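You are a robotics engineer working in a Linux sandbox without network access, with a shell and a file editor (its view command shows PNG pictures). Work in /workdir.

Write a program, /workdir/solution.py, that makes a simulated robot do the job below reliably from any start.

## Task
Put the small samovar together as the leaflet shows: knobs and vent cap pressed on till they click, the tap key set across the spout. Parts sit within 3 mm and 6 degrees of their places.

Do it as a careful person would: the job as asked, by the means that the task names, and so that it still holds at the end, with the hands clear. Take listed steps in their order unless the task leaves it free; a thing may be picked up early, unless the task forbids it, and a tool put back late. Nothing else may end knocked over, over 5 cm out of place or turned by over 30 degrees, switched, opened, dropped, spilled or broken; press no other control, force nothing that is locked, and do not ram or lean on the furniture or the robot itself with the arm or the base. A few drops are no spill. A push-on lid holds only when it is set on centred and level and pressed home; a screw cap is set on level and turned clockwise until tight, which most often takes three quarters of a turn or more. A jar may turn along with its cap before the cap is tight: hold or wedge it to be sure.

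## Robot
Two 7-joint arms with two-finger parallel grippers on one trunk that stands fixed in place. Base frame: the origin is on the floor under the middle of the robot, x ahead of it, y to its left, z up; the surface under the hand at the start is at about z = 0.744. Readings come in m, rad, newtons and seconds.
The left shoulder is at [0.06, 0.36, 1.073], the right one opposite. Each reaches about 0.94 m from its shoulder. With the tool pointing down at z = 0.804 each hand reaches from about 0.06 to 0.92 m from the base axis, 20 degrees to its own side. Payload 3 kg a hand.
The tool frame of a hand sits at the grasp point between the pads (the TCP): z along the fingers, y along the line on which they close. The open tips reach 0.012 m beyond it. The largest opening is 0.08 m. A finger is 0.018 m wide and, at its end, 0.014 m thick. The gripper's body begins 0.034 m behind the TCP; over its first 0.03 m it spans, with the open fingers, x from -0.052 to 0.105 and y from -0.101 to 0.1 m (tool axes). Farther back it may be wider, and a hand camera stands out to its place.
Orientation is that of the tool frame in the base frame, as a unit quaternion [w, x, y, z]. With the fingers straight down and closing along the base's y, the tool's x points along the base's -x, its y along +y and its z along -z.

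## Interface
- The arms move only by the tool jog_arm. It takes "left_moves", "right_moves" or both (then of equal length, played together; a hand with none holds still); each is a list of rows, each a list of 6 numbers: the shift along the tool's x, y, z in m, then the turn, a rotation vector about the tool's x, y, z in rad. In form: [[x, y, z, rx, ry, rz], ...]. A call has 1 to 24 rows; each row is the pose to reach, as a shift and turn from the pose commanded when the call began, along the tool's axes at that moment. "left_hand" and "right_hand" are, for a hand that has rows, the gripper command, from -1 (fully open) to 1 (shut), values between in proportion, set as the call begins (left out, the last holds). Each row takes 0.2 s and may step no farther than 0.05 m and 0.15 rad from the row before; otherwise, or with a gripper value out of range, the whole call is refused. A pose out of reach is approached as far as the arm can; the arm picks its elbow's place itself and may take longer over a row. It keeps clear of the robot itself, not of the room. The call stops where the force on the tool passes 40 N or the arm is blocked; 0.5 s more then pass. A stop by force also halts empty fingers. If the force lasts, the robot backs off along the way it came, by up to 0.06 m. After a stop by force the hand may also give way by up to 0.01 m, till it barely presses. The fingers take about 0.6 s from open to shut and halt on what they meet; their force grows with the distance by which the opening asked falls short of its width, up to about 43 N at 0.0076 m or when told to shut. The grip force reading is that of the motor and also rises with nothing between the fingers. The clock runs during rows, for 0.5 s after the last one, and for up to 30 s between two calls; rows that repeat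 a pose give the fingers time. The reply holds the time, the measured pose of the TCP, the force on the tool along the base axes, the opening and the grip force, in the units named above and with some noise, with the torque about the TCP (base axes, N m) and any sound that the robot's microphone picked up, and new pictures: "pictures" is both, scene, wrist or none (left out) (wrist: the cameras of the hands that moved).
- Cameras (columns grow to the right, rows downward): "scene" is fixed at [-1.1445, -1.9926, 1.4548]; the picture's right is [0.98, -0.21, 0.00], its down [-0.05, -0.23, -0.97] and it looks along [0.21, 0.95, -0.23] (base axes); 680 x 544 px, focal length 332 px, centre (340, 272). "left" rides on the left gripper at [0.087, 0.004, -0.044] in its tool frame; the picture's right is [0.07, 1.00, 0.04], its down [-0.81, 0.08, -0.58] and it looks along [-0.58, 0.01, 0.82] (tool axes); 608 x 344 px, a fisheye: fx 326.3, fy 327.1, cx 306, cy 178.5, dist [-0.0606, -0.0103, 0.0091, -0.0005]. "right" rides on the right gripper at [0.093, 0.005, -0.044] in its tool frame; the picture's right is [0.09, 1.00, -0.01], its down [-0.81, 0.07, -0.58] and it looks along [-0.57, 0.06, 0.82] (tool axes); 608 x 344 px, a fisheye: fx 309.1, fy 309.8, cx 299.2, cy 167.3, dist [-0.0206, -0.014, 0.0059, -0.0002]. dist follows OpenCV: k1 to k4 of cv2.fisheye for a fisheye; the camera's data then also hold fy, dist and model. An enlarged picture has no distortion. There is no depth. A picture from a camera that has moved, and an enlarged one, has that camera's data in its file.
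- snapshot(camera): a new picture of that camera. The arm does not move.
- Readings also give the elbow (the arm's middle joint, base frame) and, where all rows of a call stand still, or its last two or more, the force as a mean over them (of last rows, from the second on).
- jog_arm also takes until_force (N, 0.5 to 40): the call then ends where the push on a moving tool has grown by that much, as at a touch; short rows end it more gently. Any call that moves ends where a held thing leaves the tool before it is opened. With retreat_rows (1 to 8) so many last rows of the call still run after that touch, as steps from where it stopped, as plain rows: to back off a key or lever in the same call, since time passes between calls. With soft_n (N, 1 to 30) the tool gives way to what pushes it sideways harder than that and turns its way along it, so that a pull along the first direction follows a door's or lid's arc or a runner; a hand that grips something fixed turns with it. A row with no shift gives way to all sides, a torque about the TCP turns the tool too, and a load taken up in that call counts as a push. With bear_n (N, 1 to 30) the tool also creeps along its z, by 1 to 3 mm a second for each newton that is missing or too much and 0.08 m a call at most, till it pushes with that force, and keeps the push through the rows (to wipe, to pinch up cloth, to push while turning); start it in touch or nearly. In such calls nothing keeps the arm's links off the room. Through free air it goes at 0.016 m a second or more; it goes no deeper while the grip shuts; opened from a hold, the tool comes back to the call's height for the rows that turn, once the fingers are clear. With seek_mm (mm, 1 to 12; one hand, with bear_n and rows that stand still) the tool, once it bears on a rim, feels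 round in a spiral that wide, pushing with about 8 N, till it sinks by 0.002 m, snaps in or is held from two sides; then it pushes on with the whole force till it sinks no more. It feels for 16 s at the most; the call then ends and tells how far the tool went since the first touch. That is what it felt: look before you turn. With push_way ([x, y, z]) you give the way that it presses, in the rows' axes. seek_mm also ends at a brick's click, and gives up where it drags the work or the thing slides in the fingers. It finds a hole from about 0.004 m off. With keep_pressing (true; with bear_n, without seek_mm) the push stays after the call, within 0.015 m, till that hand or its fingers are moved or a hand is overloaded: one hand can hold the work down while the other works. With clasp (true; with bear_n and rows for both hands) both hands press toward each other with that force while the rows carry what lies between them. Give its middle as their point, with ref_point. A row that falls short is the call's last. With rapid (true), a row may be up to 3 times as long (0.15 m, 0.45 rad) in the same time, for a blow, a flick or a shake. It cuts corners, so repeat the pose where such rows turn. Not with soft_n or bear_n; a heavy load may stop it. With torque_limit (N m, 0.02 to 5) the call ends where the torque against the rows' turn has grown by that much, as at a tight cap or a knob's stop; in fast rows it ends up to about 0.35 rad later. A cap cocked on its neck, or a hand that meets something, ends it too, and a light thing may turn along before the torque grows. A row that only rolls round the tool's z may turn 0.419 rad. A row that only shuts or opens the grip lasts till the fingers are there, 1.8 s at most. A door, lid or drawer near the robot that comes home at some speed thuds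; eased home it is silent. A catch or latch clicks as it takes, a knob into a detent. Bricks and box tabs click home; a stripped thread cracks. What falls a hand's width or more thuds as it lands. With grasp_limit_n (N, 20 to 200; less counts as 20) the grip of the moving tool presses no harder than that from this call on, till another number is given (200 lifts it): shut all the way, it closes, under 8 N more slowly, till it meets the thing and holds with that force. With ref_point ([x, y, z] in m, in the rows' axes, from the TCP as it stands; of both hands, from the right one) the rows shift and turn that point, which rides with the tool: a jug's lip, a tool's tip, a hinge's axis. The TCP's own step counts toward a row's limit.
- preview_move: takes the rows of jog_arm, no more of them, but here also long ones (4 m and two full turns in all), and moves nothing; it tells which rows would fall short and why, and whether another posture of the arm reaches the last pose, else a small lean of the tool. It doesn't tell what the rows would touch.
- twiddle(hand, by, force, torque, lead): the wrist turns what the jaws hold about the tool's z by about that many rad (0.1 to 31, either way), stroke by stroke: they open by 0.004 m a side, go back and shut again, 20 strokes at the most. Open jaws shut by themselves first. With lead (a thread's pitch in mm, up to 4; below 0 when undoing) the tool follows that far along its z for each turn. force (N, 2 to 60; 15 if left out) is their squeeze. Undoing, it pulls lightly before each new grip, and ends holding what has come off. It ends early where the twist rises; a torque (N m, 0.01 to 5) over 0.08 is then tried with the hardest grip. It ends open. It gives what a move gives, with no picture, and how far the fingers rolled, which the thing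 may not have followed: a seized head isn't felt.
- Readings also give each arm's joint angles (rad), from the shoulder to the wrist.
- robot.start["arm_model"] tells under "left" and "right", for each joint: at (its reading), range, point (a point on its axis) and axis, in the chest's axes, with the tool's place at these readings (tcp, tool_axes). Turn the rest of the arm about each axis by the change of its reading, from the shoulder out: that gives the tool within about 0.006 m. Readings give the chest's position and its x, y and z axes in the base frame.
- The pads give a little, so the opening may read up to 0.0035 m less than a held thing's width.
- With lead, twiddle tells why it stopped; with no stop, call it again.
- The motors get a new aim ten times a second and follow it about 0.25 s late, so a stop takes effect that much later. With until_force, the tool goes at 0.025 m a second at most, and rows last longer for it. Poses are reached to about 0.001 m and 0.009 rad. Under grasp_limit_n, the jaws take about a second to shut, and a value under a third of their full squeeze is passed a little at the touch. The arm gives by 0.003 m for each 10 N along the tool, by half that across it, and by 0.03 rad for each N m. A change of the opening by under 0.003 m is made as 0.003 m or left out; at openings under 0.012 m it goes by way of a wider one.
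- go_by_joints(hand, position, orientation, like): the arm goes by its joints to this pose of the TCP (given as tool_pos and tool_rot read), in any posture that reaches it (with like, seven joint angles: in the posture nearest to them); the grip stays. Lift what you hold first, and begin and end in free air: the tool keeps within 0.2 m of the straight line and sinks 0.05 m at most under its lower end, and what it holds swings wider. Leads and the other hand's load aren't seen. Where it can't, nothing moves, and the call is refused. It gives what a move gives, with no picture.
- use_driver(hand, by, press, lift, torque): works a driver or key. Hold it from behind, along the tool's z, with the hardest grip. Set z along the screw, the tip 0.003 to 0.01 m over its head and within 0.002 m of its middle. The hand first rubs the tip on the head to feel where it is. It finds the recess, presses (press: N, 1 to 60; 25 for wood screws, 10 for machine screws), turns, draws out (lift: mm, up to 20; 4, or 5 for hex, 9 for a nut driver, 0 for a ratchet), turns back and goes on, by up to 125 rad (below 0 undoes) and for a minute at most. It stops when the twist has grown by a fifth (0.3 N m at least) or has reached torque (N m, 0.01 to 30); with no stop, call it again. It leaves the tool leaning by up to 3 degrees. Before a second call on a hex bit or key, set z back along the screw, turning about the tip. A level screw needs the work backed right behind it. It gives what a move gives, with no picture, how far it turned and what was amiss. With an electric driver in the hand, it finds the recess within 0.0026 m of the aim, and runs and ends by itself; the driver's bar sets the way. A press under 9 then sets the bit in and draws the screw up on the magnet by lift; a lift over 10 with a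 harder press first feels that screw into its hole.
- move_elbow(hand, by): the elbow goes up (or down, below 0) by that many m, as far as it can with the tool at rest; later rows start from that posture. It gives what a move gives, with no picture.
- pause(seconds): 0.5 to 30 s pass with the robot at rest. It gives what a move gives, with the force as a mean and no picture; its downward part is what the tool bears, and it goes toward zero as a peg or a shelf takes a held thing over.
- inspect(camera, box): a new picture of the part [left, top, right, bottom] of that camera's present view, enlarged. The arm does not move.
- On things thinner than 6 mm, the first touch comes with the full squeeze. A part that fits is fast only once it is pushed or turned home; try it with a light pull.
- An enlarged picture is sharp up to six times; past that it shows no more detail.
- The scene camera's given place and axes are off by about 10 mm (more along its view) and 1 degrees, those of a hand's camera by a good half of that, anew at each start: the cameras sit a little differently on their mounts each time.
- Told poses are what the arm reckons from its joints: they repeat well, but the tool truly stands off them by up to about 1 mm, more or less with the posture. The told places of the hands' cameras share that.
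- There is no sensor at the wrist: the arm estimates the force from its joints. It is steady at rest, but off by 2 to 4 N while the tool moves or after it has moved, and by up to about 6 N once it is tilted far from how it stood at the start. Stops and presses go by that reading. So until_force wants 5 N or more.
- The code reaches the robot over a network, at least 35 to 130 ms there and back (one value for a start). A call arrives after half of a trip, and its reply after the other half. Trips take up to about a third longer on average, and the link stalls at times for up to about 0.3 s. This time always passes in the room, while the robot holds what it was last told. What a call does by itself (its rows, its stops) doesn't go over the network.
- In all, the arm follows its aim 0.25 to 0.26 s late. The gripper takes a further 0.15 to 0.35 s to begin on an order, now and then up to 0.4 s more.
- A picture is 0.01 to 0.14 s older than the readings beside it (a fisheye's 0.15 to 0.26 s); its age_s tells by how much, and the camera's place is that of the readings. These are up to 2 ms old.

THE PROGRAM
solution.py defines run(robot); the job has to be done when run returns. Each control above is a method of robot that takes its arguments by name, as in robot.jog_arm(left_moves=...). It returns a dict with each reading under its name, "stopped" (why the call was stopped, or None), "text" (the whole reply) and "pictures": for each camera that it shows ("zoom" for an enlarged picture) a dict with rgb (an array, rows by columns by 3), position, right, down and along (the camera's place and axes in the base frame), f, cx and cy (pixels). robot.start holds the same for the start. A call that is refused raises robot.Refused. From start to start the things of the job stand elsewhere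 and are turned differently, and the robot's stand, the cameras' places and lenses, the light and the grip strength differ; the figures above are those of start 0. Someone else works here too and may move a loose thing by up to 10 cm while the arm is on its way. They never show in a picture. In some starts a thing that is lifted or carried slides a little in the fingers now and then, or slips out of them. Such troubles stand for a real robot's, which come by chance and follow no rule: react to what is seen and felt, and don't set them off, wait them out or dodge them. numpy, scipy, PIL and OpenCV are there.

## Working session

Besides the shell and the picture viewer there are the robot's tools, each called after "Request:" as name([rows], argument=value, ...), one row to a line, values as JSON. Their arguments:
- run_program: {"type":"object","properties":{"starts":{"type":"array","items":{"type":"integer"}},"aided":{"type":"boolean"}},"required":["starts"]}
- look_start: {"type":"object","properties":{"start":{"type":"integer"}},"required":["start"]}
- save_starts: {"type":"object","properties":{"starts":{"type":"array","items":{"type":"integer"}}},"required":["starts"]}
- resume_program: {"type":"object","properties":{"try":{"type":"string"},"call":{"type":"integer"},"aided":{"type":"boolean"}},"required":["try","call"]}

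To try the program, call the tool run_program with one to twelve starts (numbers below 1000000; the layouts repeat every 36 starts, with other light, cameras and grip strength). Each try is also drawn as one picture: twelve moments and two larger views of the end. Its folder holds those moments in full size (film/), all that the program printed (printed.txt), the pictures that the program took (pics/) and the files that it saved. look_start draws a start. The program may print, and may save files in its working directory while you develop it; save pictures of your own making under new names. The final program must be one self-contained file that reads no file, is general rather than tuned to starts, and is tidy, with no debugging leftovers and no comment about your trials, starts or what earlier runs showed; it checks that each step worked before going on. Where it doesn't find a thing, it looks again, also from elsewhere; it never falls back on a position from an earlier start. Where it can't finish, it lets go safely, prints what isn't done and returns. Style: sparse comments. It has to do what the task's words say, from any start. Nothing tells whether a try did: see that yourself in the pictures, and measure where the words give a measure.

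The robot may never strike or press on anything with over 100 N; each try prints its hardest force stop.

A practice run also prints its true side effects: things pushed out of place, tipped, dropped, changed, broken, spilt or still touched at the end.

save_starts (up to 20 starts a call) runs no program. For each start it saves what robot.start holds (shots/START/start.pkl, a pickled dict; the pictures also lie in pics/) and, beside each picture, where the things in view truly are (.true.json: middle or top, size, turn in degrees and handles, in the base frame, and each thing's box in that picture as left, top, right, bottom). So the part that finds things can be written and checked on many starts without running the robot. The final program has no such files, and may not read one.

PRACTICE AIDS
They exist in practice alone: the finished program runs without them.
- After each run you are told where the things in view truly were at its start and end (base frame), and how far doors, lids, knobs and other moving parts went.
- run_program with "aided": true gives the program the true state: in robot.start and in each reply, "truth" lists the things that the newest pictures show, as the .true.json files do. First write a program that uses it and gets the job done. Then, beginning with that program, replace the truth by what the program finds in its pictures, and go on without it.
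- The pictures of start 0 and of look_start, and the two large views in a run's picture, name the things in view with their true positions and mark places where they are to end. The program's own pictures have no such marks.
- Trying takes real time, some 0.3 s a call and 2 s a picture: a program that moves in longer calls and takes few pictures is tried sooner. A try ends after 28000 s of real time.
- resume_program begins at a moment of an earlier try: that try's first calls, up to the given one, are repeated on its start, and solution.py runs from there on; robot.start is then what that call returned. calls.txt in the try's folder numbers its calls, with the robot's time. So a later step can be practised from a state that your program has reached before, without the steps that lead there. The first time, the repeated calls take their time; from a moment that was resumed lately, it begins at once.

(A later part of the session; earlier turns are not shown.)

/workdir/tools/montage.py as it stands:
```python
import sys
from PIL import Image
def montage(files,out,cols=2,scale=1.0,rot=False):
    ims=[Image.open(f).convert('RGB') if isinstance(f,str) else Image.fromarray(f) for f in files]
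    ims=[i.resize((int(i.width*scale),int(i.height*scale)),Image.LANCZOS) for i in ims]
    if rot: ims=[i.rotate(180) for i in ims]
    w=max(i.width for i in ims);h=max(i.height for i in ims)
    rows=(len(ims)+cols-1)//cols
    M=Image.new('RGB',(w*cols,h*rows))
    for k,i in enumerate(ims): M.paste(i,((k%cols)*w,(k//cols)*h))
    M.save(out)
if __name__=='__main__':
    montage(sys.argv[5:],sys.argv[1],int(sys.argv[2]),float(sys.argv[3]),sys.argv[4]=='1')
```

View /workdir/view/m1.png

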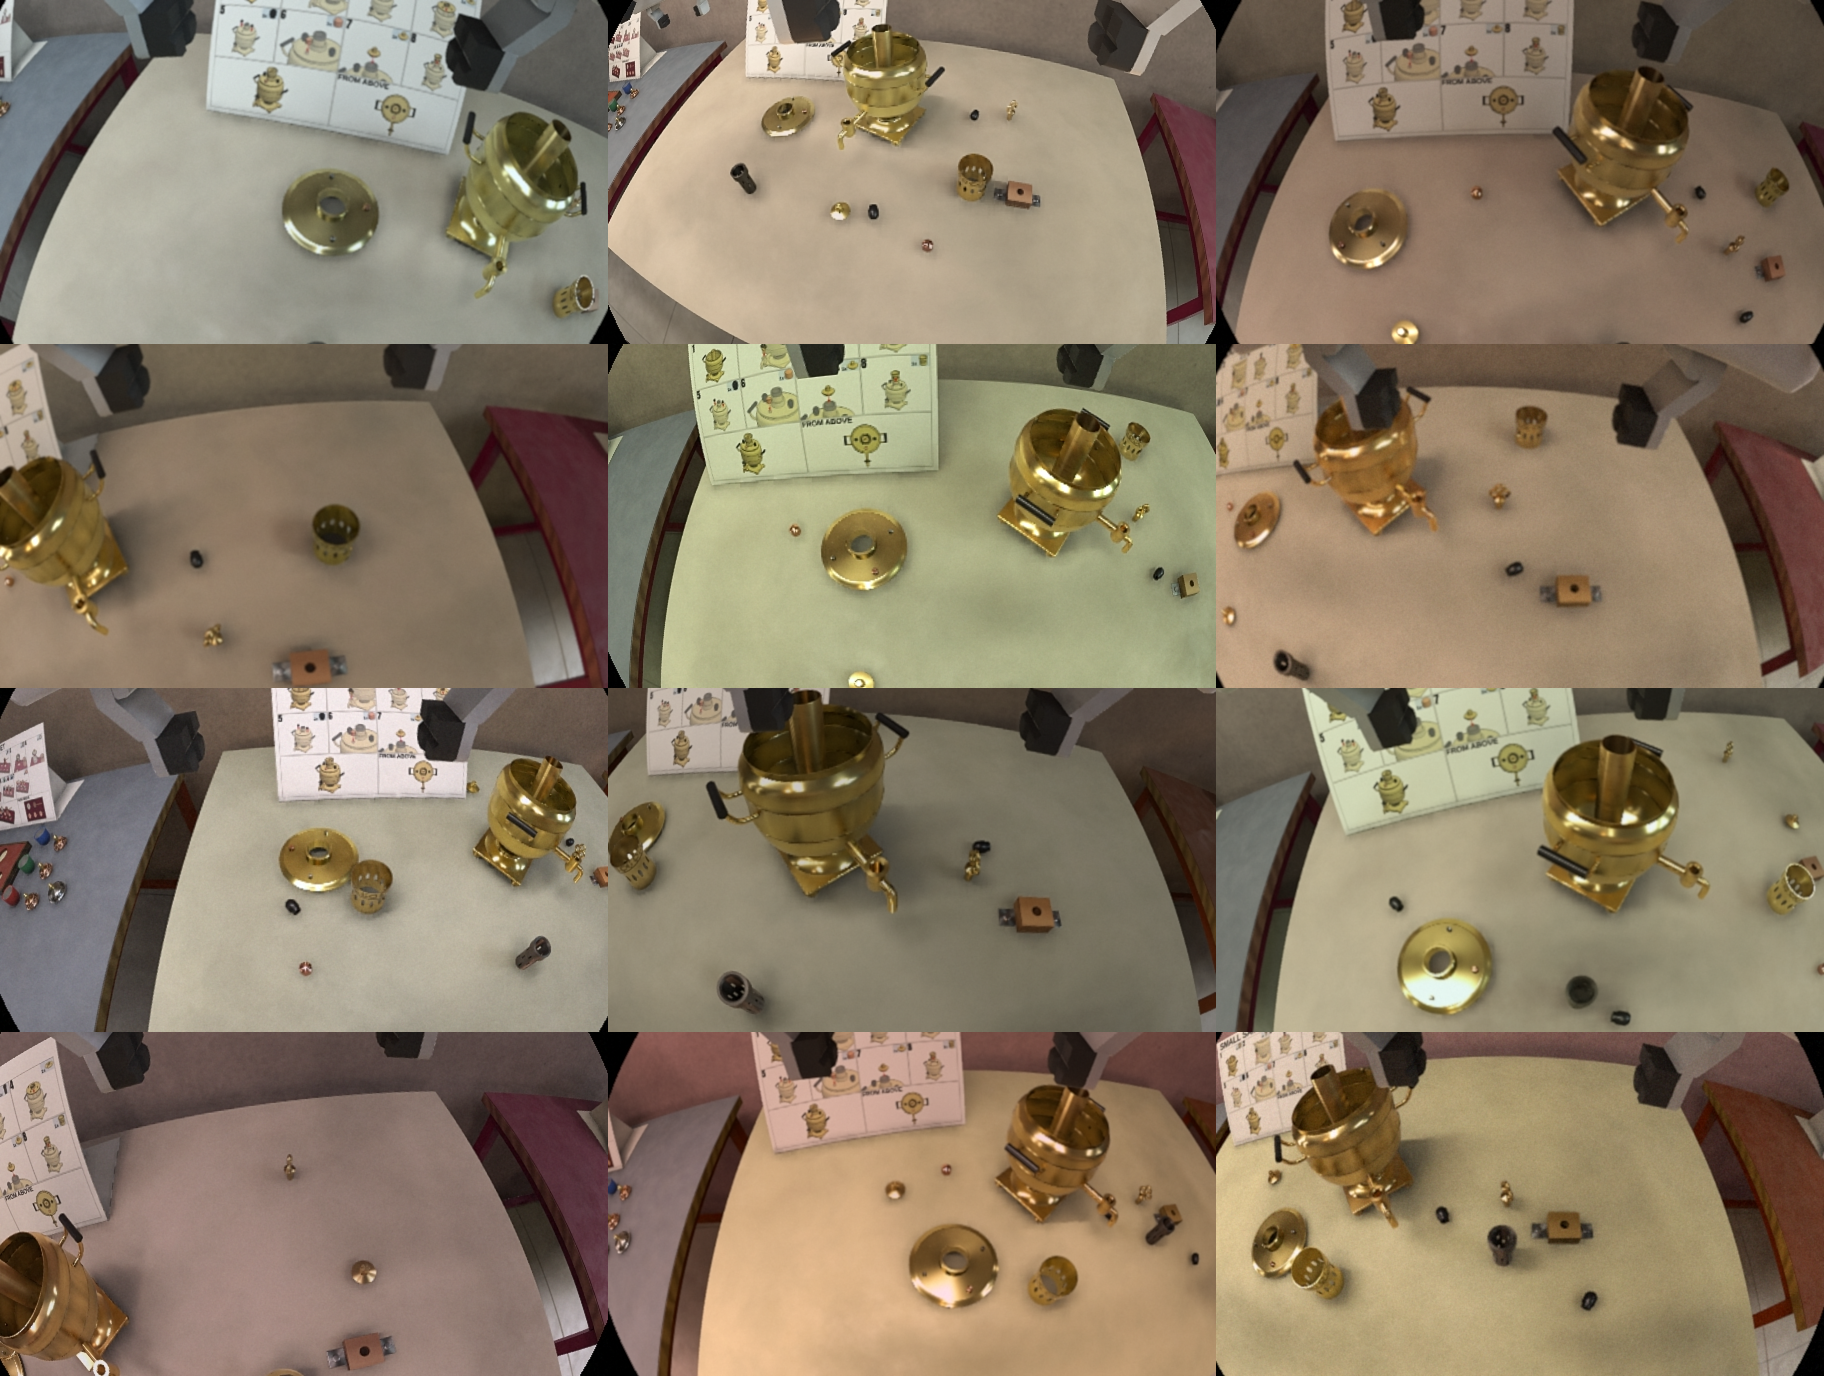

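View /workdir/view/m3.png

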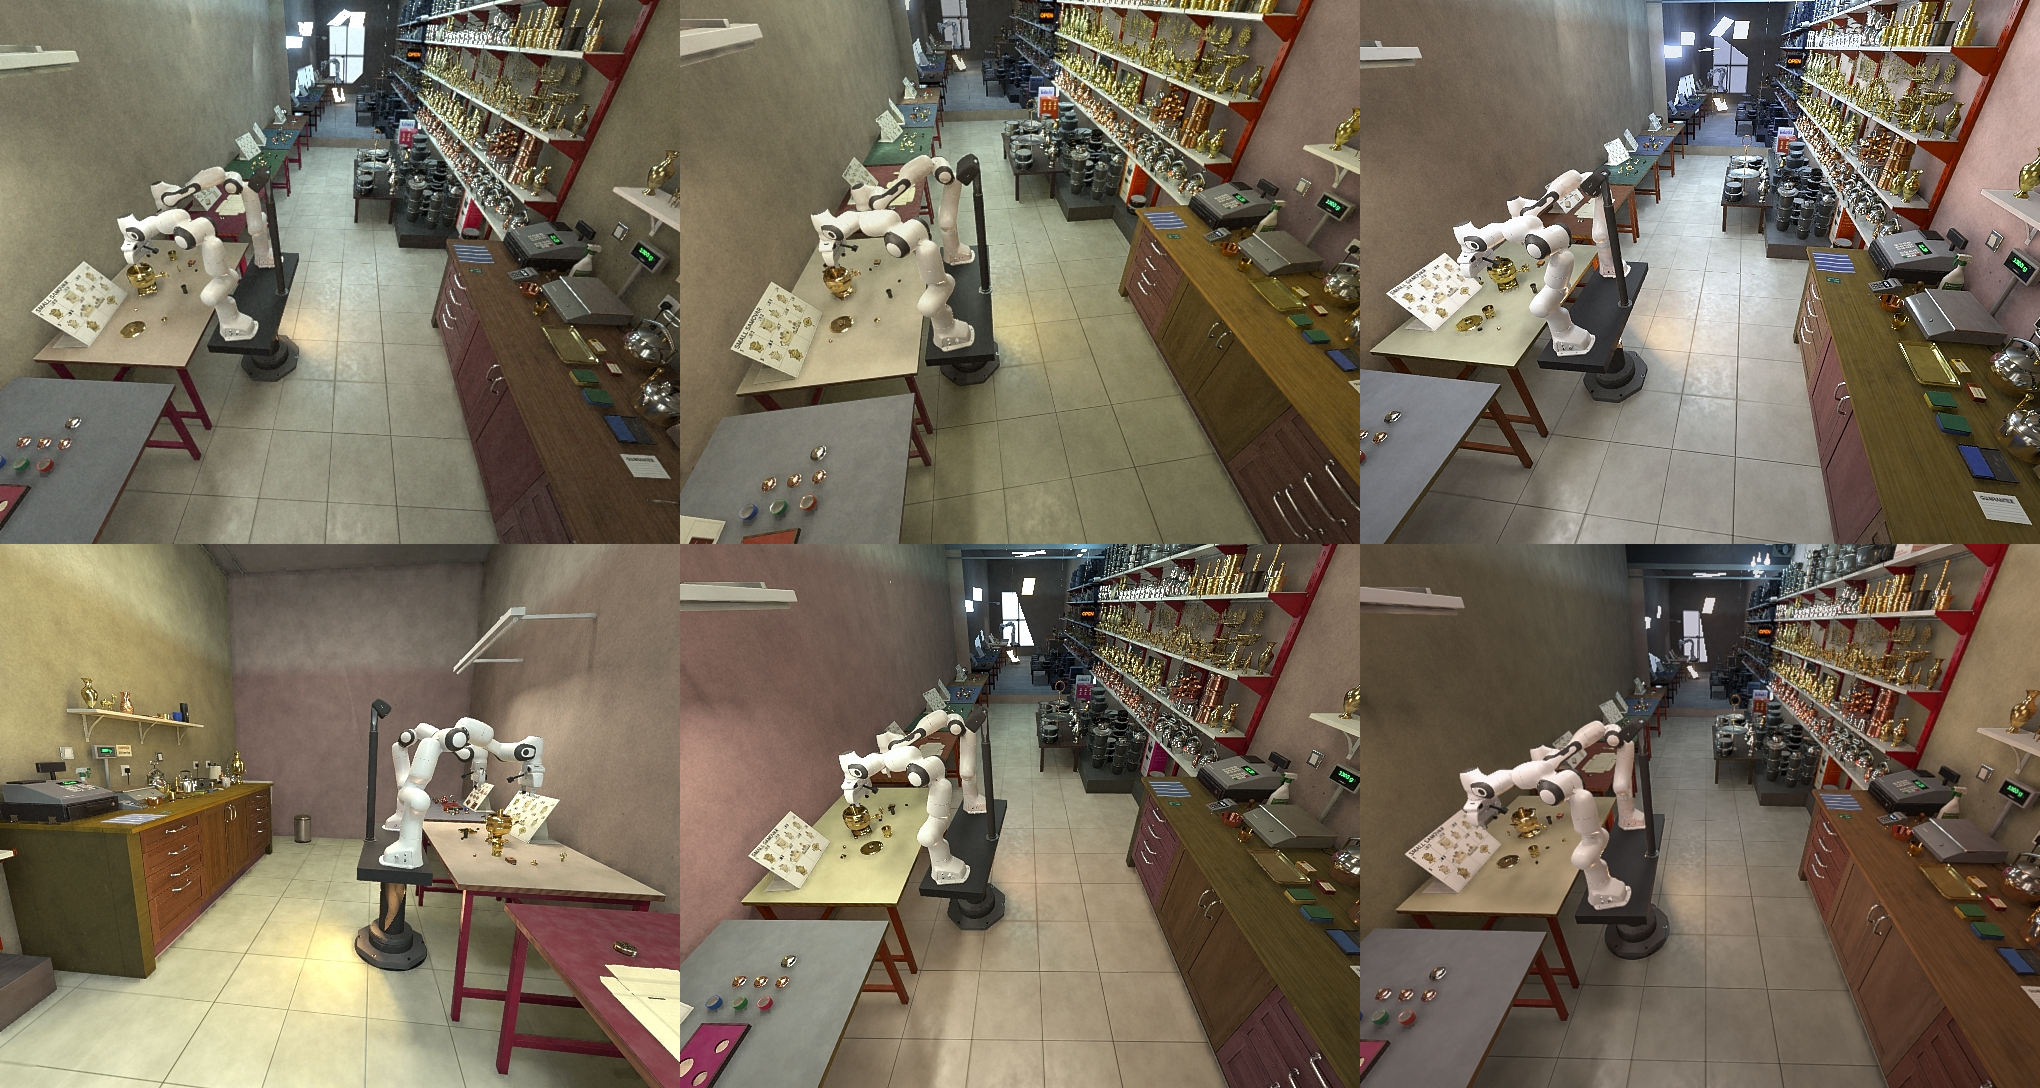

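```bash
cd /workdir; cat > tools/base0.py <<'E'
import numpy as np, cv2, pickle
from PIL import Image
from scipy.spatial.transform import Rotation as Rot

def Rq(q): return Rot.from_quat([q[1],q[2],q[3],q[0]]).as_matrix()
def Rz(a): return Rot.from_rotvec([0,0,a]).as_matrix()
def Ry(a): return Rot.from_rotvec([0,a,0]).as_matrix()
def Rx(a): return Rot.from_rotvec([a,0,0]).as_matrix()
DOWN=np.diag([-1.,1,-1])
def project(p,X):
    X=np.atleast_2d(X)-np.asarray(p['position'])
    x=X@np.asarray(p['right']);y=X@np.asarray(p['down']);z=X@np.asarray(p['along'])
    if p.get('model')=='fisheye':
        r=np.hypot(x,y)+1e-12;t=np.arctan2(r,z);k=p['dist']
        d=t*(1+k[0]*t**2+k[1]*t**4+k[2]*t**6+k[3]*t**8)
        return np.c_[p['cx']+p['f']*d*x/r,p['cy']+p['fy']*d*y/r]
    return np.c_[p['cx']+p['f']*x/z,p['cy']+p.get('fy',p['f'])*y/z]
class B:
    def __init__(s,robot):
        s.r=robot;s.last=robot.start;s.n=0
    def pose(s,h): return np.array(s.last[h+'_tool_pos']),Rq(s.last[h+'_tool_rot'])
    def move(s,h,p,R=None,step=0.04,grip=None,**kw):
        p0,R0=s.pose(h)
        if R is None:R=R0
        d=R0.T@(np.array(p)-p0);rv=Rot.from_matrix(R0.T@R).as_rotvec()
        n=max(1,int(np.ceil(max(np.linalg.norm(d)/step,np.linalg.norm(rv)/0.14))))
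        rows=[list(np.r_[d,rv]*(i+1)/n) for i in range(n)][:24]
        a={h+'_moves':rows}
        if grip is not None:a[h+'_hand']=grip
        s.last=s.r.jog_arm(**a,**kw)
        if s.last['stopped']:print('stopped',s.last['stopped'])
        elif n>24: return s.move(h,p,R,step,grip,**kw)
        return s.last
    def save(s,name,pic,extra=None):
        Image.fromarray(pic['rgb']).save(name+'.png')
        pickle.dump((pic,extra),open(name+'.pkl','wb'))
    def snap(s,h,name):
        r=s.r.snapshot(camera=h);s.save(name,r['pictures'][h],r.get('truth'));return r['pictures'][h]
    def zoom(s,h,pic,X,w,name,hh=None):
        u,v=project(pic,X)[0];hh=hh or w
        try:
            r=s.r.inspect(camera=h,box=[int(u-w/2),int(v-hh/2),int(u+w/2),int(v+hh/2)])
        except s.r.Refused as e:
            print('refused',name,e);return
        z=r['pictures']['zoom'];print(name,{k:(v if k!='rgb' else v.shape) for k,v in z.items()})
        s.save(name,z,r.get('truth'));return z
E
cat tools/base0.py > solution.py; cat >> solution.py <<'E'
def run(robot):
    b=B(robot)
    T=robot.start['truth']
    print(T)
    T=T['things'] if isinstance(T,dict) else T
    P={t['name']:np.array(t['centre']) for t in T}
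    L=P['small samovar leaflet']
    r=b.move('left',[0.68,0.05,1.2],Ry(-0.5)@DOWN)
    print(r['text'])
    pic=b.snap('left','leaf')
    b.zoom('left',pic,L,330,'leafz',230)
    for i,(dy,dz) in enumerate([(0.1,0.07),(-0.1,0.07),(0.1,0),(-0.1,0),(0.1,-0.08),(-0.1,-0.08)]):
        b.zoom('left',pic,L+[dz*0.7,dy,dz],160,f'leaf{i}',100)
    b.move('left',[0.5,0.35,1.15],DOWN)
    for i,t in enumerate(T):
        if 'leaflet' in t['name']:continue
        c=np.array(t['centre'])
        if 'body' in t['name']: p=c+[-0.12,0,0.25]
        else: p=np.r_[c[:2]+[-0.08,0],1.02]
        b.move('right',p,DOWN)
        pic=b.snap('right',f'p{i}')
        b.zoom('right',pic,c,max(60,max(t['size'])*1100),f'z{i}')
E
```

```text
(no output)
```

Request:
run_program(starts=[0], aided=true)

```text
start 0: the program ran to its end; ended at 35 s after 37 calls; force stops 0; side effects: none; picture: runs/002_start0/film.png
truly, at the start (base frame, m): trefoil tap key middle [0.796, -0.496, 0.771], turned -53.0 degrees; charcoal basket middle [0.571, -0.002, 0.774], turned -59.0 degrees; samovar lid ring middle [0.765, -0.013, 0.758], turned 3.0 degrees; chimney damper middle [0.543, -0.197, 0.756], turned 40.0 degrees; pierced crown middle [0.612, -0.411, 0.774], turned -124.0 degrees; black lid knob middle [0.547, -0.253, 0.752], turned -168.0 degrees; black lid knob middle [0.789, -0.421, 0.752], turned 161.0 degrees; copper vent cap middle [0.498, -0.344, 0.751], turned 36.0 degrees; samovar body middle [0.732, -0.232, 0.85], turned -115.0 degrees; small samovar leaflet middle [0.997, -0.013, 0.873], turned -96.0 degrees
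truly, at the end (base frame, m): trefoil tap key middle [0.796, -0.496, 0.771], turned -53.0 degrees; charcoal basket middle [0.571, -0.002, 0.774], turned -59.0 degrees; samovar lid ring middle [0.765, -0.013, 0.758], turned 3.0 degrees; chimney damper middle [0.543, -0.197, 0.756], turned 40.0 degrees; pierced crown middle [0.612, -0.411, 0.774], turned -124.0 degrees; black lid knob middle [0.547, -0.253, 0.752], turned -168.0 degrees; black lid knob middle [0.789, -0.421, 0.752], turned 161.0 degrees; copper vent cap middle [0.498, -0.344, 0.751], turned 36.0 degrees; samovar body middle [0.732, -0.232, 0.85], turned -115.0 degrees
ng': array([ 0.8985,  0.0089, -0.439 ]), 'f': 1048.4, 'cx': 195.6, 'cy': 764.8, 'age_s': 0.236, 'rgb': (608, 608, 3)}
refused leaf5 -1 is not a number from 0 to 344
z0 {'position': array([ 0.6234, -0.4913,  1.0644]), 'right': array([-0.0905,  0.9959,  0.0084]), 'down': array([0.8132, 0.0691, 0.5779]), 'along': array([ 0.5749,  0.0592, -0.8161]), 'f': 2268.1, 'cx': 462.9, 'cy': 508.0, 'age_s': 0.21, 'rgb': (608, 608, 3)}
z1 {'position': array([0.3985, 0.0028, 1.0635]), 'right': array([-0.0903,  0.9959,  0.0082]), 'down': array([0.8135, 0.0689, 0.5774]), 'along': array([ 0.5745,  0.0588, -0.8164]), 'f': 2268.1, 'cx': 467.5, 'cy': 493.8, 'age_s': 0.209, 'rgb': (608, 608, 3)}
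z2 {'position': array([ 0.5928, -0.0081,  1.0655]), 'right': array([-0.0924,  0.9957,  0.0087]), 'down': array([0.8112, 0.0703, 0.5806]), 'along': array([ 0.5775,  0.0607, -0.8141]), 'f': 1236.0, 'cx': 398.0, 'cy': 454.9, 'age_s': 0.211, 'rgb': (608, 608, 3)}
z3 {'position': array([ 0.3703, -0.1918,  1.0632]), 'right': array([-0.0926,  0.9956,  0.0088]), 'down': array([0.811 , 0.0703, 0.5808]), 'along': array([ 0.5777,  0.0611, -0.814 ]), 'f': 2268.1, 'cx': 463.4, 'cy': 561.2, 'age_s': 0.224, 'rgb': (608, 608, 3)}
z4 {'position': array([ 0.4388, -0.4064,  1.0643]), 'right': array([-0.0872,  0.9961,  0.0128]), 'down': array([0.813 , 0.0637, 0.5788]), 'along': array([ 0.5758,  0.061 , -0.8153]), 'f': 2268.1, 'cx': 467.5, 'cy': 497.9, 'age_s': 0.237, 'rgb': (608, 608, 3)}
z5 {'position': array([ 0.3747, -0.2485,  1.0648]), 'right': array([-0.0911,  0.9958,  0.0075]), 'down': array([0.8145, 0.0701, 0.5759]), 'along': array([ 0.5729,  0.0586, -0.8175]), 'f': 2268.1, 'cx': 456.3, 'cy': 568.3, 'age_s': 0.228, 'rgb': (608, 608, 3)}
z6 {'position': array([ 0.6158, -0.415 ,  1.0668]), 'right': array([-0.0936,  0.9956,  0.0065]), 'down': array([0.8118, 0.0726, 0.5794]), 'along': array([ 0.5763,  0.0595, -0.815 ]), 'f': 2268.1, 'cx': 463.9, 'cy': 583.5, 'age_s': 0.215, 'rgb': (608, 608, 3)}
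z7 {'position': array([ 0.3244, -0.3386,  1.0645]), 'right': array([-0.0938,  0.9956,  0.0068]), 'down': array([0.8117, 0.0725, 0.5796]), 'along': array([ 0.5765,  0.0598, -0.8149]), 'f': 2268.1, 'cx': 463.9, 'cy': 576.4, 'age_s': 0.229, 'rgb': (608, 608, 3)}
z8 {'position': array([ 0.5211, -0.2294,  1.1458]), 'right': array([-0.0836,  0.9964,  0.0122]), 'down': array([0.8155, 0.0615, 0.5754]), 'along': array([ 0.5726,  0.0581, -0.8178]), 'f': 677.4, 'cx': 361.8, 'cy': 300.3, 'age_s': 0.235, 'rgb': (608, 608, 3)}
```

```bash
cd /workdir; ls runs/002_start0 runs/002_start0/*/ | head -100 | tr '\n' ' '; head -c 3500 runs/002_start0/printed.txt | tail -c 1800; head -20 runs/002_start0/calls.txt | cut -c1-200
```

```text
runs/002_start0: calls.txt film film.png leaf.pkl leaf.png leaf0.pkl leaf0.png leaf1.pkl leaf1.png leaf2.pkl leaf2.png leaf3.pkl leaf3.png leaf4.pkl leaf4.png p0.pkl p0.png p1.pkl p1.png p2.pkl p2.png p3.pkl p3.png p4.pkl p4.png p5.pkl p5.png p6.pkl p6.png p7.pkl p7.png p8.pkl p8.png pics printed.txt solution.py z0.pkl z0.png z1.pkl z1.png z2.pkl z2.png z3.pkl z3.png z4.pkl z4.png z5.pkl z5.png z6.pkl z6.png z7.pkl z7.png z8.pkl z8.png  runs/002_start0/film/: 00_0s.png 01_7s.png 02_7s.png 03_14s.png 04_14s.png 05_19s.png 06_19s.png 07_25s.png 08_25s.png 09_31s.png 10_31s.png 11_35s.png  runs/002_start0/pics/: 000_left.json 000_left.png 000_right.json 000_right.png 000_scene.json 000_scene.png 002_left.json 002_left.png 003_zoom.json 003_zoom.png 004_zoom.json 004_zoom.png 005_zoom.json 005_zoom.png 006_zoom.json 006_zoom.png 007_zoom.json 007_zoom.png 011_right.json 011_right.png 012_zoom.json 012_zoom.png 015_right.json 015_right.png 016_zoom.json 016_zoom.png 018_right.json 018_right.png 019_zoom.json int angles: [0.497, 0.168, 0.012, 1.67, -0.311, 0.885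, 0.656]
left_elbow: [0.1769, 0.295, 1.371]
right_tool_pos: [0.3949, -0.3556, 1.1572]
right_tool_rot: [-0.001, 0.0, 1.0, 0.0]
right_force: [0.5, -1.1, -0.2]
right_torque: [0.33, 0.1, 0.04]
right_grip_width: 0.0799
right_gripper_force: 0.0
right_joint angles: [0.07, -0.719, -0.044, 2.503, -0.03, 1.358, 0.042]
right_elbow: [-0.0861, -0.374, 1.3651]
left joints allow a turn about the tool's z of: [4.363, -1.396]
chest position: [0.0001, -0.0, 1.073]
chest axes: [[1.0, 0.0, -0.0002], [0.0, 1.0, 0.0], [0.0002, 0.0, 1.0]]
refused leafz -8 is not a number from 0 to 344
leaf0 {'position': array([0.5822, 0.0549, 1.1976]), 'right': array([-0.044 ,  0.9966, -0.0701]), 'down': array([0.4365, 0.0823, 0.896 ]), 'along': array([ 0.8987,  0.0088, -0.4387]), 'f': 1186.5, 'cx': 232.0, 'cy': 360.0, 'age_s': 0.214, 'rgb': (608, 608, 3)}
leaf1 {'position': array([0.5822, 0.0548, 1.1976]), 'right': array([-0.0441,  0.9966, -0.0701]), 'down': array([0.4368, 0.0824, 0.8958]), 'along': array([ 0.8985,  0.0089, -0.4389]), 'f': 1034.9, 'cx': 674.9, 'cy': 396.3, 'age_s': 0.222, 'rgb': (608, 608, 3)}
leaf2 {'position': array([0.5822, 0.0548, 1.1975]), 'right': array([-0.0441,  0.9966, -0.0701]), 'down': array([0.4369, 0.0823, 0.8958]), 'along': array([ 0.8985,  0.0089, -0.439 ]), 'f': 1137.8, 'cx': 215.8, 'cy': 559.5, 'age_s': 0.24, 'rgb': (608, 608, 3)}
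leaf3 {'position': array([0.5822, 0.0548, 1.1975]), 'right': array([-0.0441,  0.9966, -0.0701]), 'down': array([0.4369, 0.0823, 0.8958]), 'along': array([ 0.8985,  0.0089, -0.4391]), 'f': 988.3, 'cx': 662.5, 'cy': 572.3, 'age_s': 0.238, 'rgb': (608, 608, 3)}
leaf4 {'position': array([0.5822, 0.0548, 1.1975]), 'right': array([-0.0441,  0.9966, -0.0701]), 'down': array([0.4369, 0.0823, 0.8958]), 'a1 1.4 s jog_arm
2 1.5 s snapshot
3 1.9 s inspect
4 2.3 s inspect
5 2.6 s inspect
6 3.0 s inspect
7 3.3 s inspect
8 6.8 s jog_arm
9 9.5 s jog_arm
10 9.6 s snapshot
11 9.9 s inspect
12 13.5 s jog_arm
13 13.7 s snapshot
14 13.9 s inspect
15 15.8 s jog_arm
16 15.9 s snapshot
17 16.2 s inspect
18 19.4 s jog_arm
19 19.5 s snapshot
20 19.8 s inspect
```

```bash
cd /workdir; R=runs/002_start0; python3 tools/montage.py view/m1.png 2 1.2 1 $R/leaf{0,1,2,3}.png;  python3 tools/montage.py view/m2.png 3 0.9 1 $R/z?.png
```

```text
(no output)
```

View /workdir/view/m1.png

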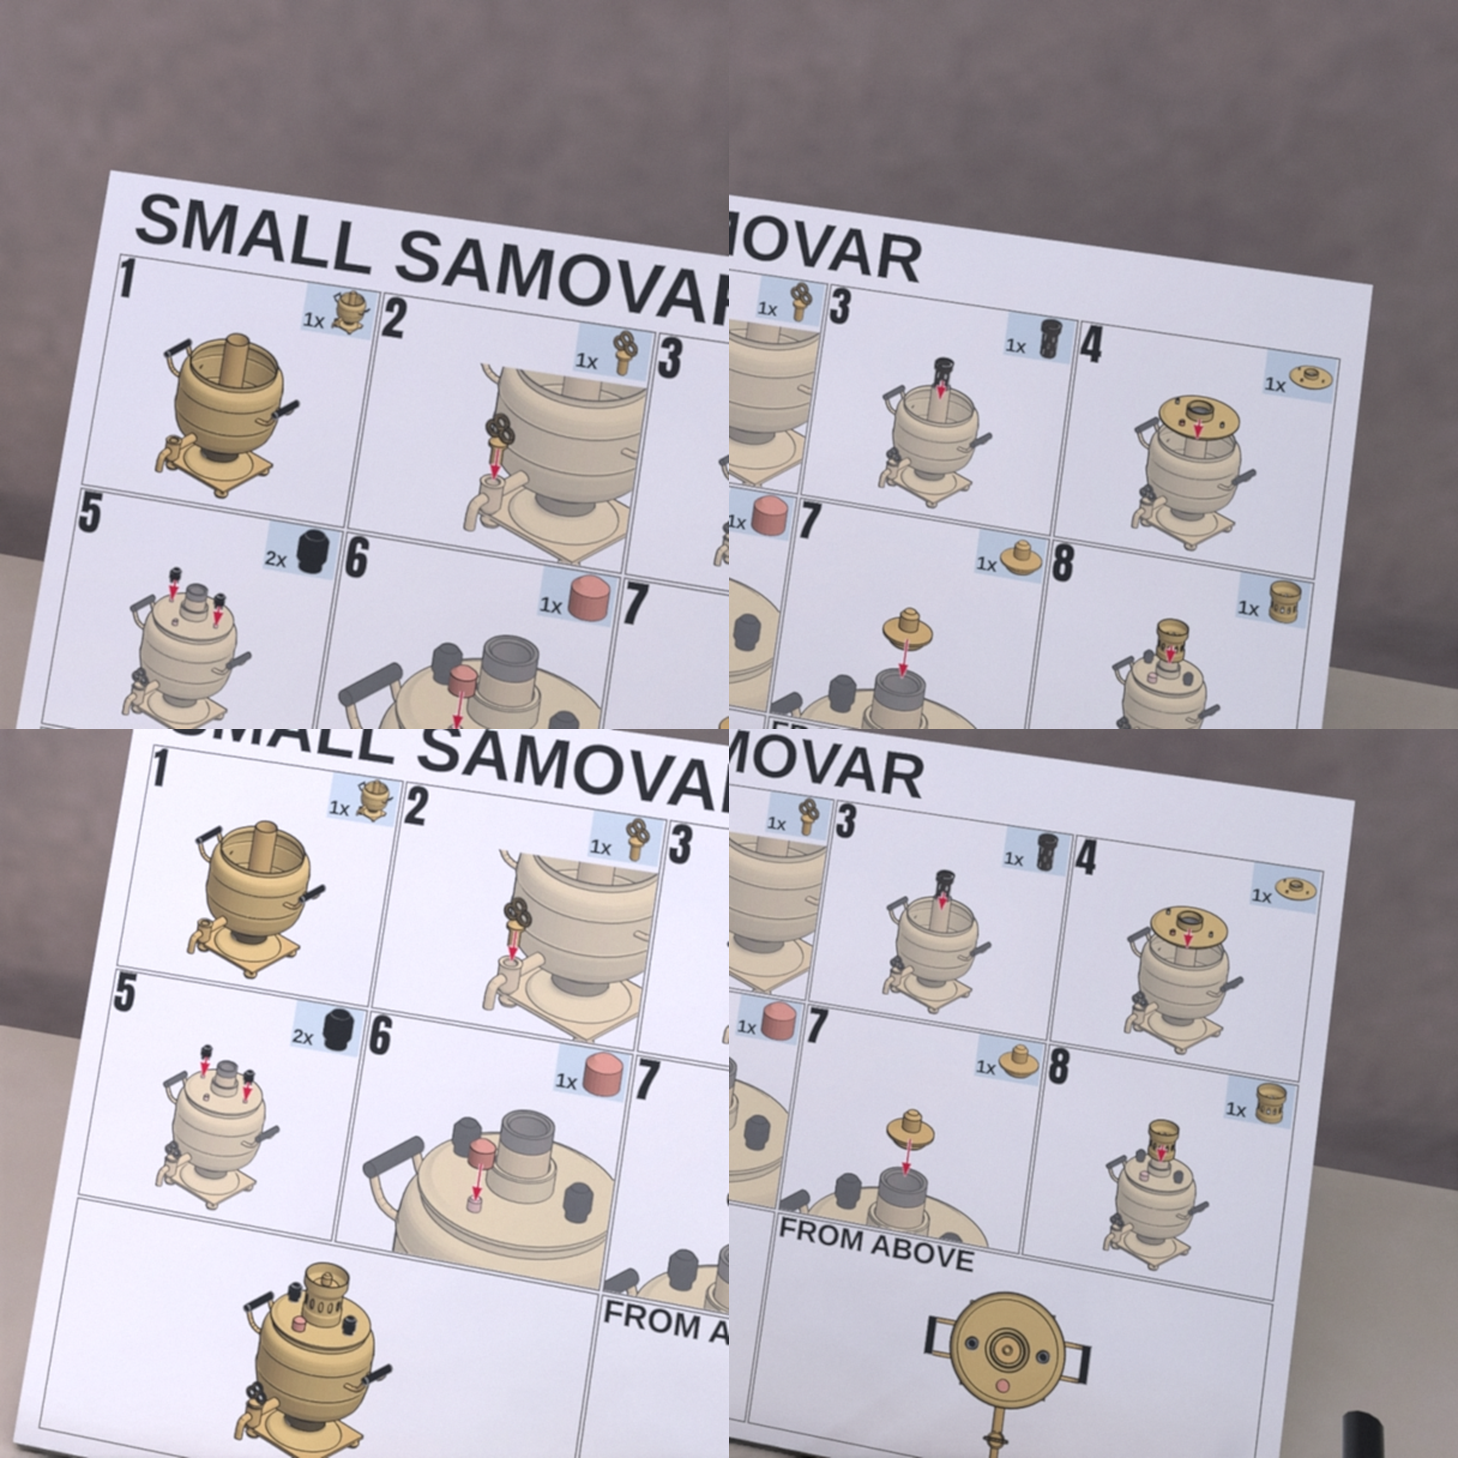

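View /workdir/view/m2.png

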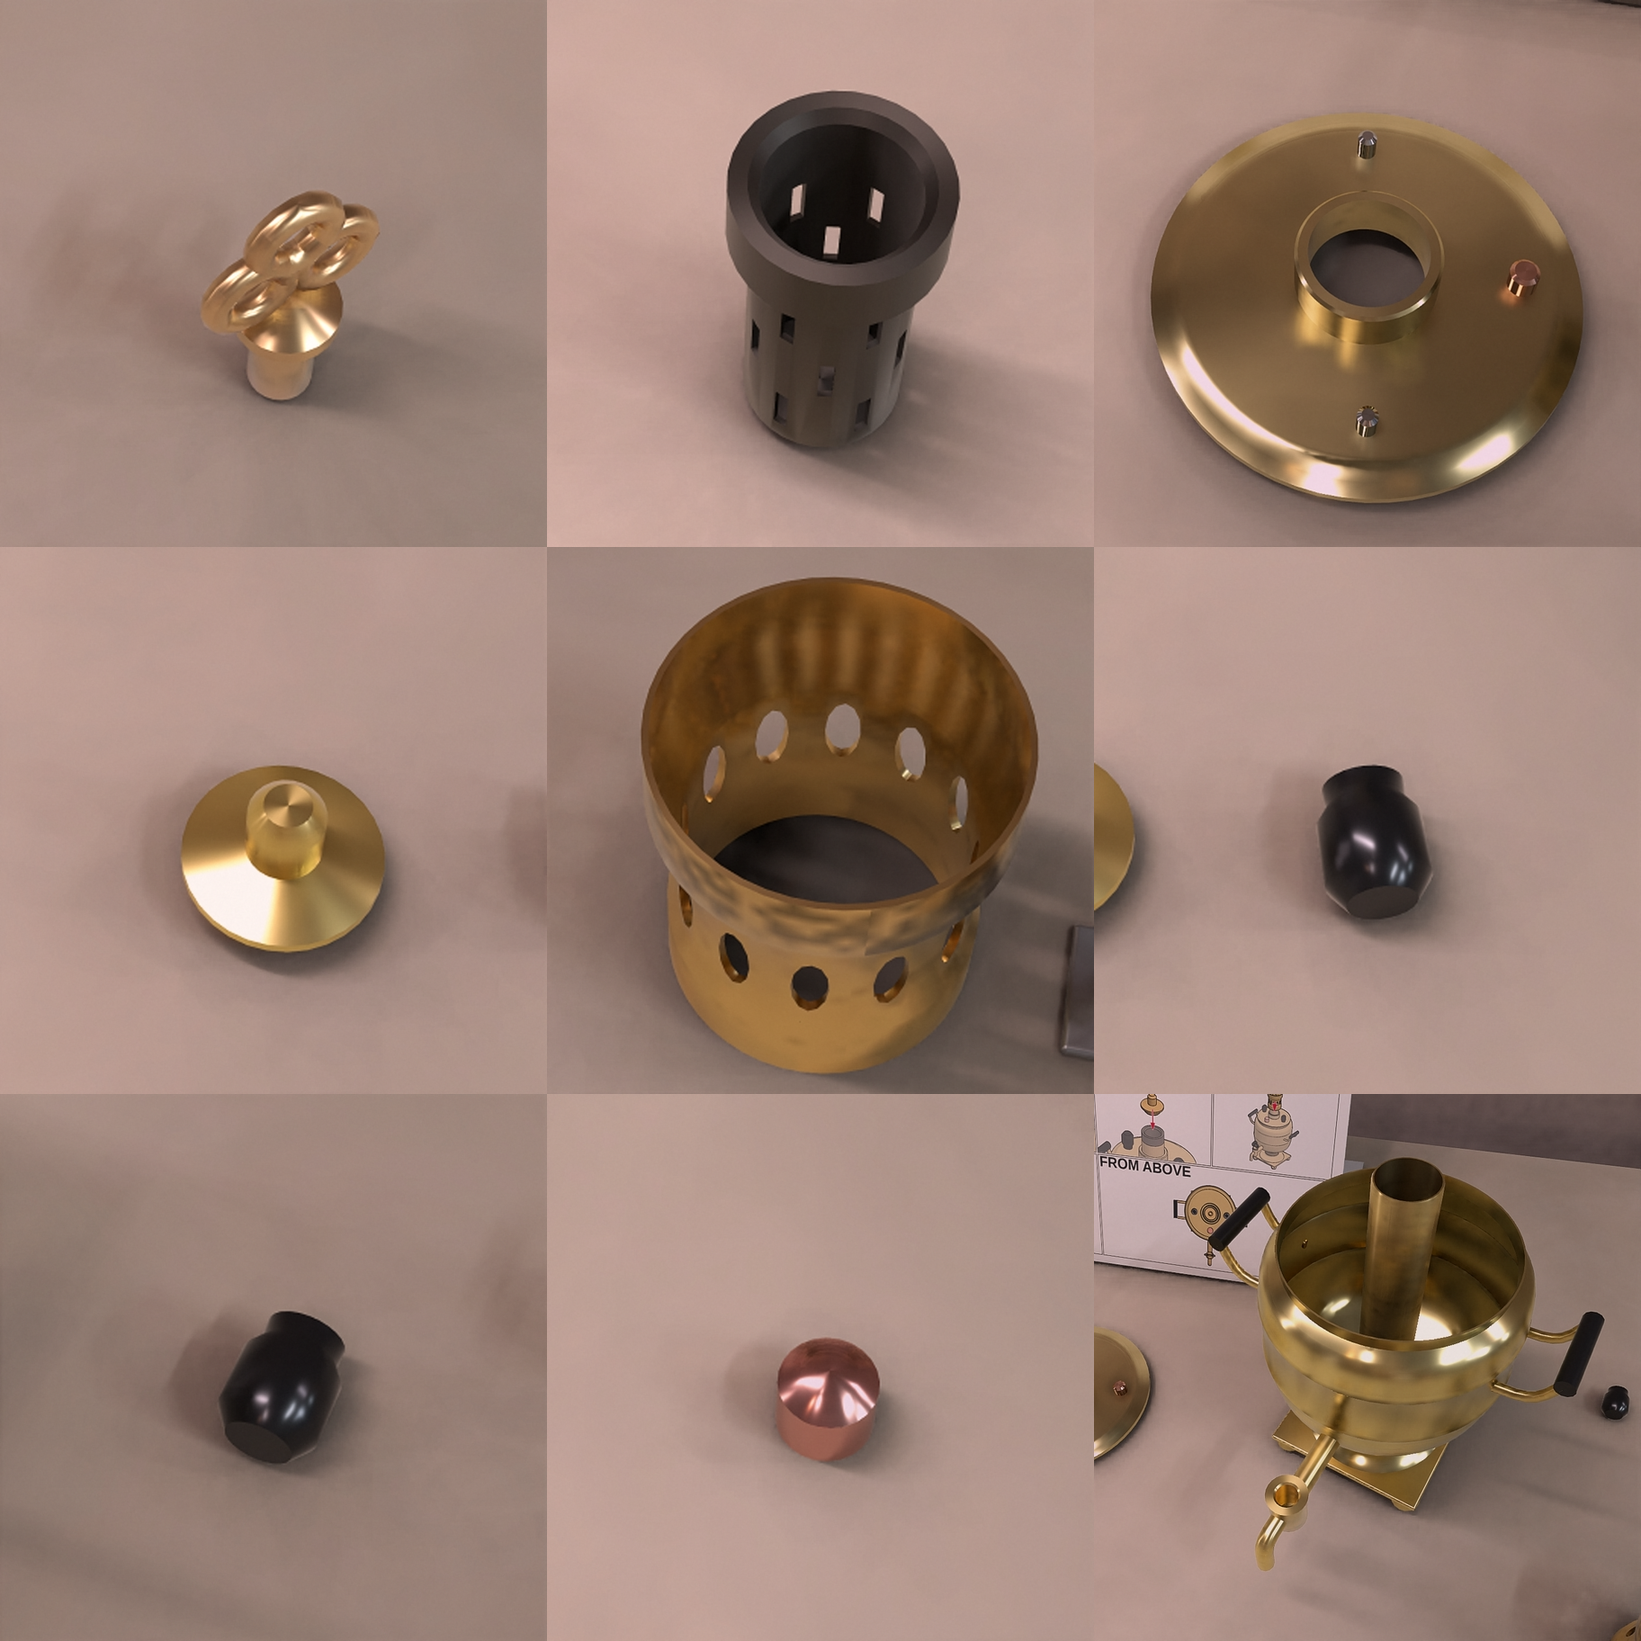

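```bash
cd /workdir; head -c 900 runs/002_start0/printed.txt; python3 -c "
from PIL import Image
print(Image.open('runs/002_start0/film.png').size, Image.open('runs/002_start0/film/03_14s.png').size)"
```

```text
[{'name': 'trefoil tap key', 'centre': [0.796, -0.496, 0.771], 'size': [0.032, 0.018, 0.054], 'yaw': -53.0, 'tilt': 0, 'foot_top_z': [0.744, 0.797]}, {'name': 'charcoal basket', 'centre': [0.571, -0.002, 0.774], 'size': [0.033, 0.033, 0.061], 'yaw': -59.0, 'tilt': 0, 'foot_top_z': [0.744, 0.804]}, {'name': 'samovar lid ring', 'centre': [0.765, -0.013, 0.758], 'size': [0.129, 0.129, 0.028], 'yaw': 3.0, 'tilt': 0, 'foot_top_z': [0.744, 0.772]}, {'name': 'chimney damper', 'centre': [0.543, -0.197, 0.756], 'size': [0.033, 0.033, 0.024], 'yaw': 40.0, 'tilt': 0, 'foot_top_z': [0.744, 0.768]}, {'name': 'pierced crown', 'centre': [0.612, -0.411, 0.774], 'size': [0.057, 0.057, 0.061], 'yaw': -124.0, 'tilt': 0, 'foot_top_z': [0.744, 0.804]}, {'name': 'black lid knob', 'centre': [0.547, -0.253, 0.752], 'size': [0.018, 0.018, 0.022], 'yaw': -168.0, 'tilt': 90, 'foot_top_z': [0.744, 0.761]}, {'name':(1280, 1000) (640, 400)
```

View /workdir/runs/002_start0/film.png

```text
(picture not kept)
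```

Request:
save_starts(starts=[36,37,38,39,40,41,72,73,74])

```text
shots/36: start.pkl, pics/000_scene.true.json, pics/000_right.true.json, pics/000_left.true.json
shots/37: start.pkl, pics/000_scene.true.json, pics/000_right.true.json, pics/000_left.true.json
shots/38: start.pkl, pics/000_scene.true.json, pics/000_right.true.json, pics/000_left.true.json
shots/39: start.pkl, pics/000_scene.true.json, pics/000_right.true.json, pics/000_left.true.json
shots/40: start.pkl, pics/000_scene.true.json, pics/000_right.true.json, pics/000_left.true.json
shots/41: start.pkl, pics/000_scene.true.json, pics/000_right.true.json, pics/000_left.true.json
shots/72: start.pkl, pics/000_scene.true.json, pics/000_right.true.json, pics/000_left.true.json
shots/73: start.pkl, pics/000_scene.true.json, pics/000_right.true.json, pics/000_left.true.json
shots/74: start.pkl, pics/000_scene.true.json, pics/000_right.true.json, pics/000_left.true.json
```

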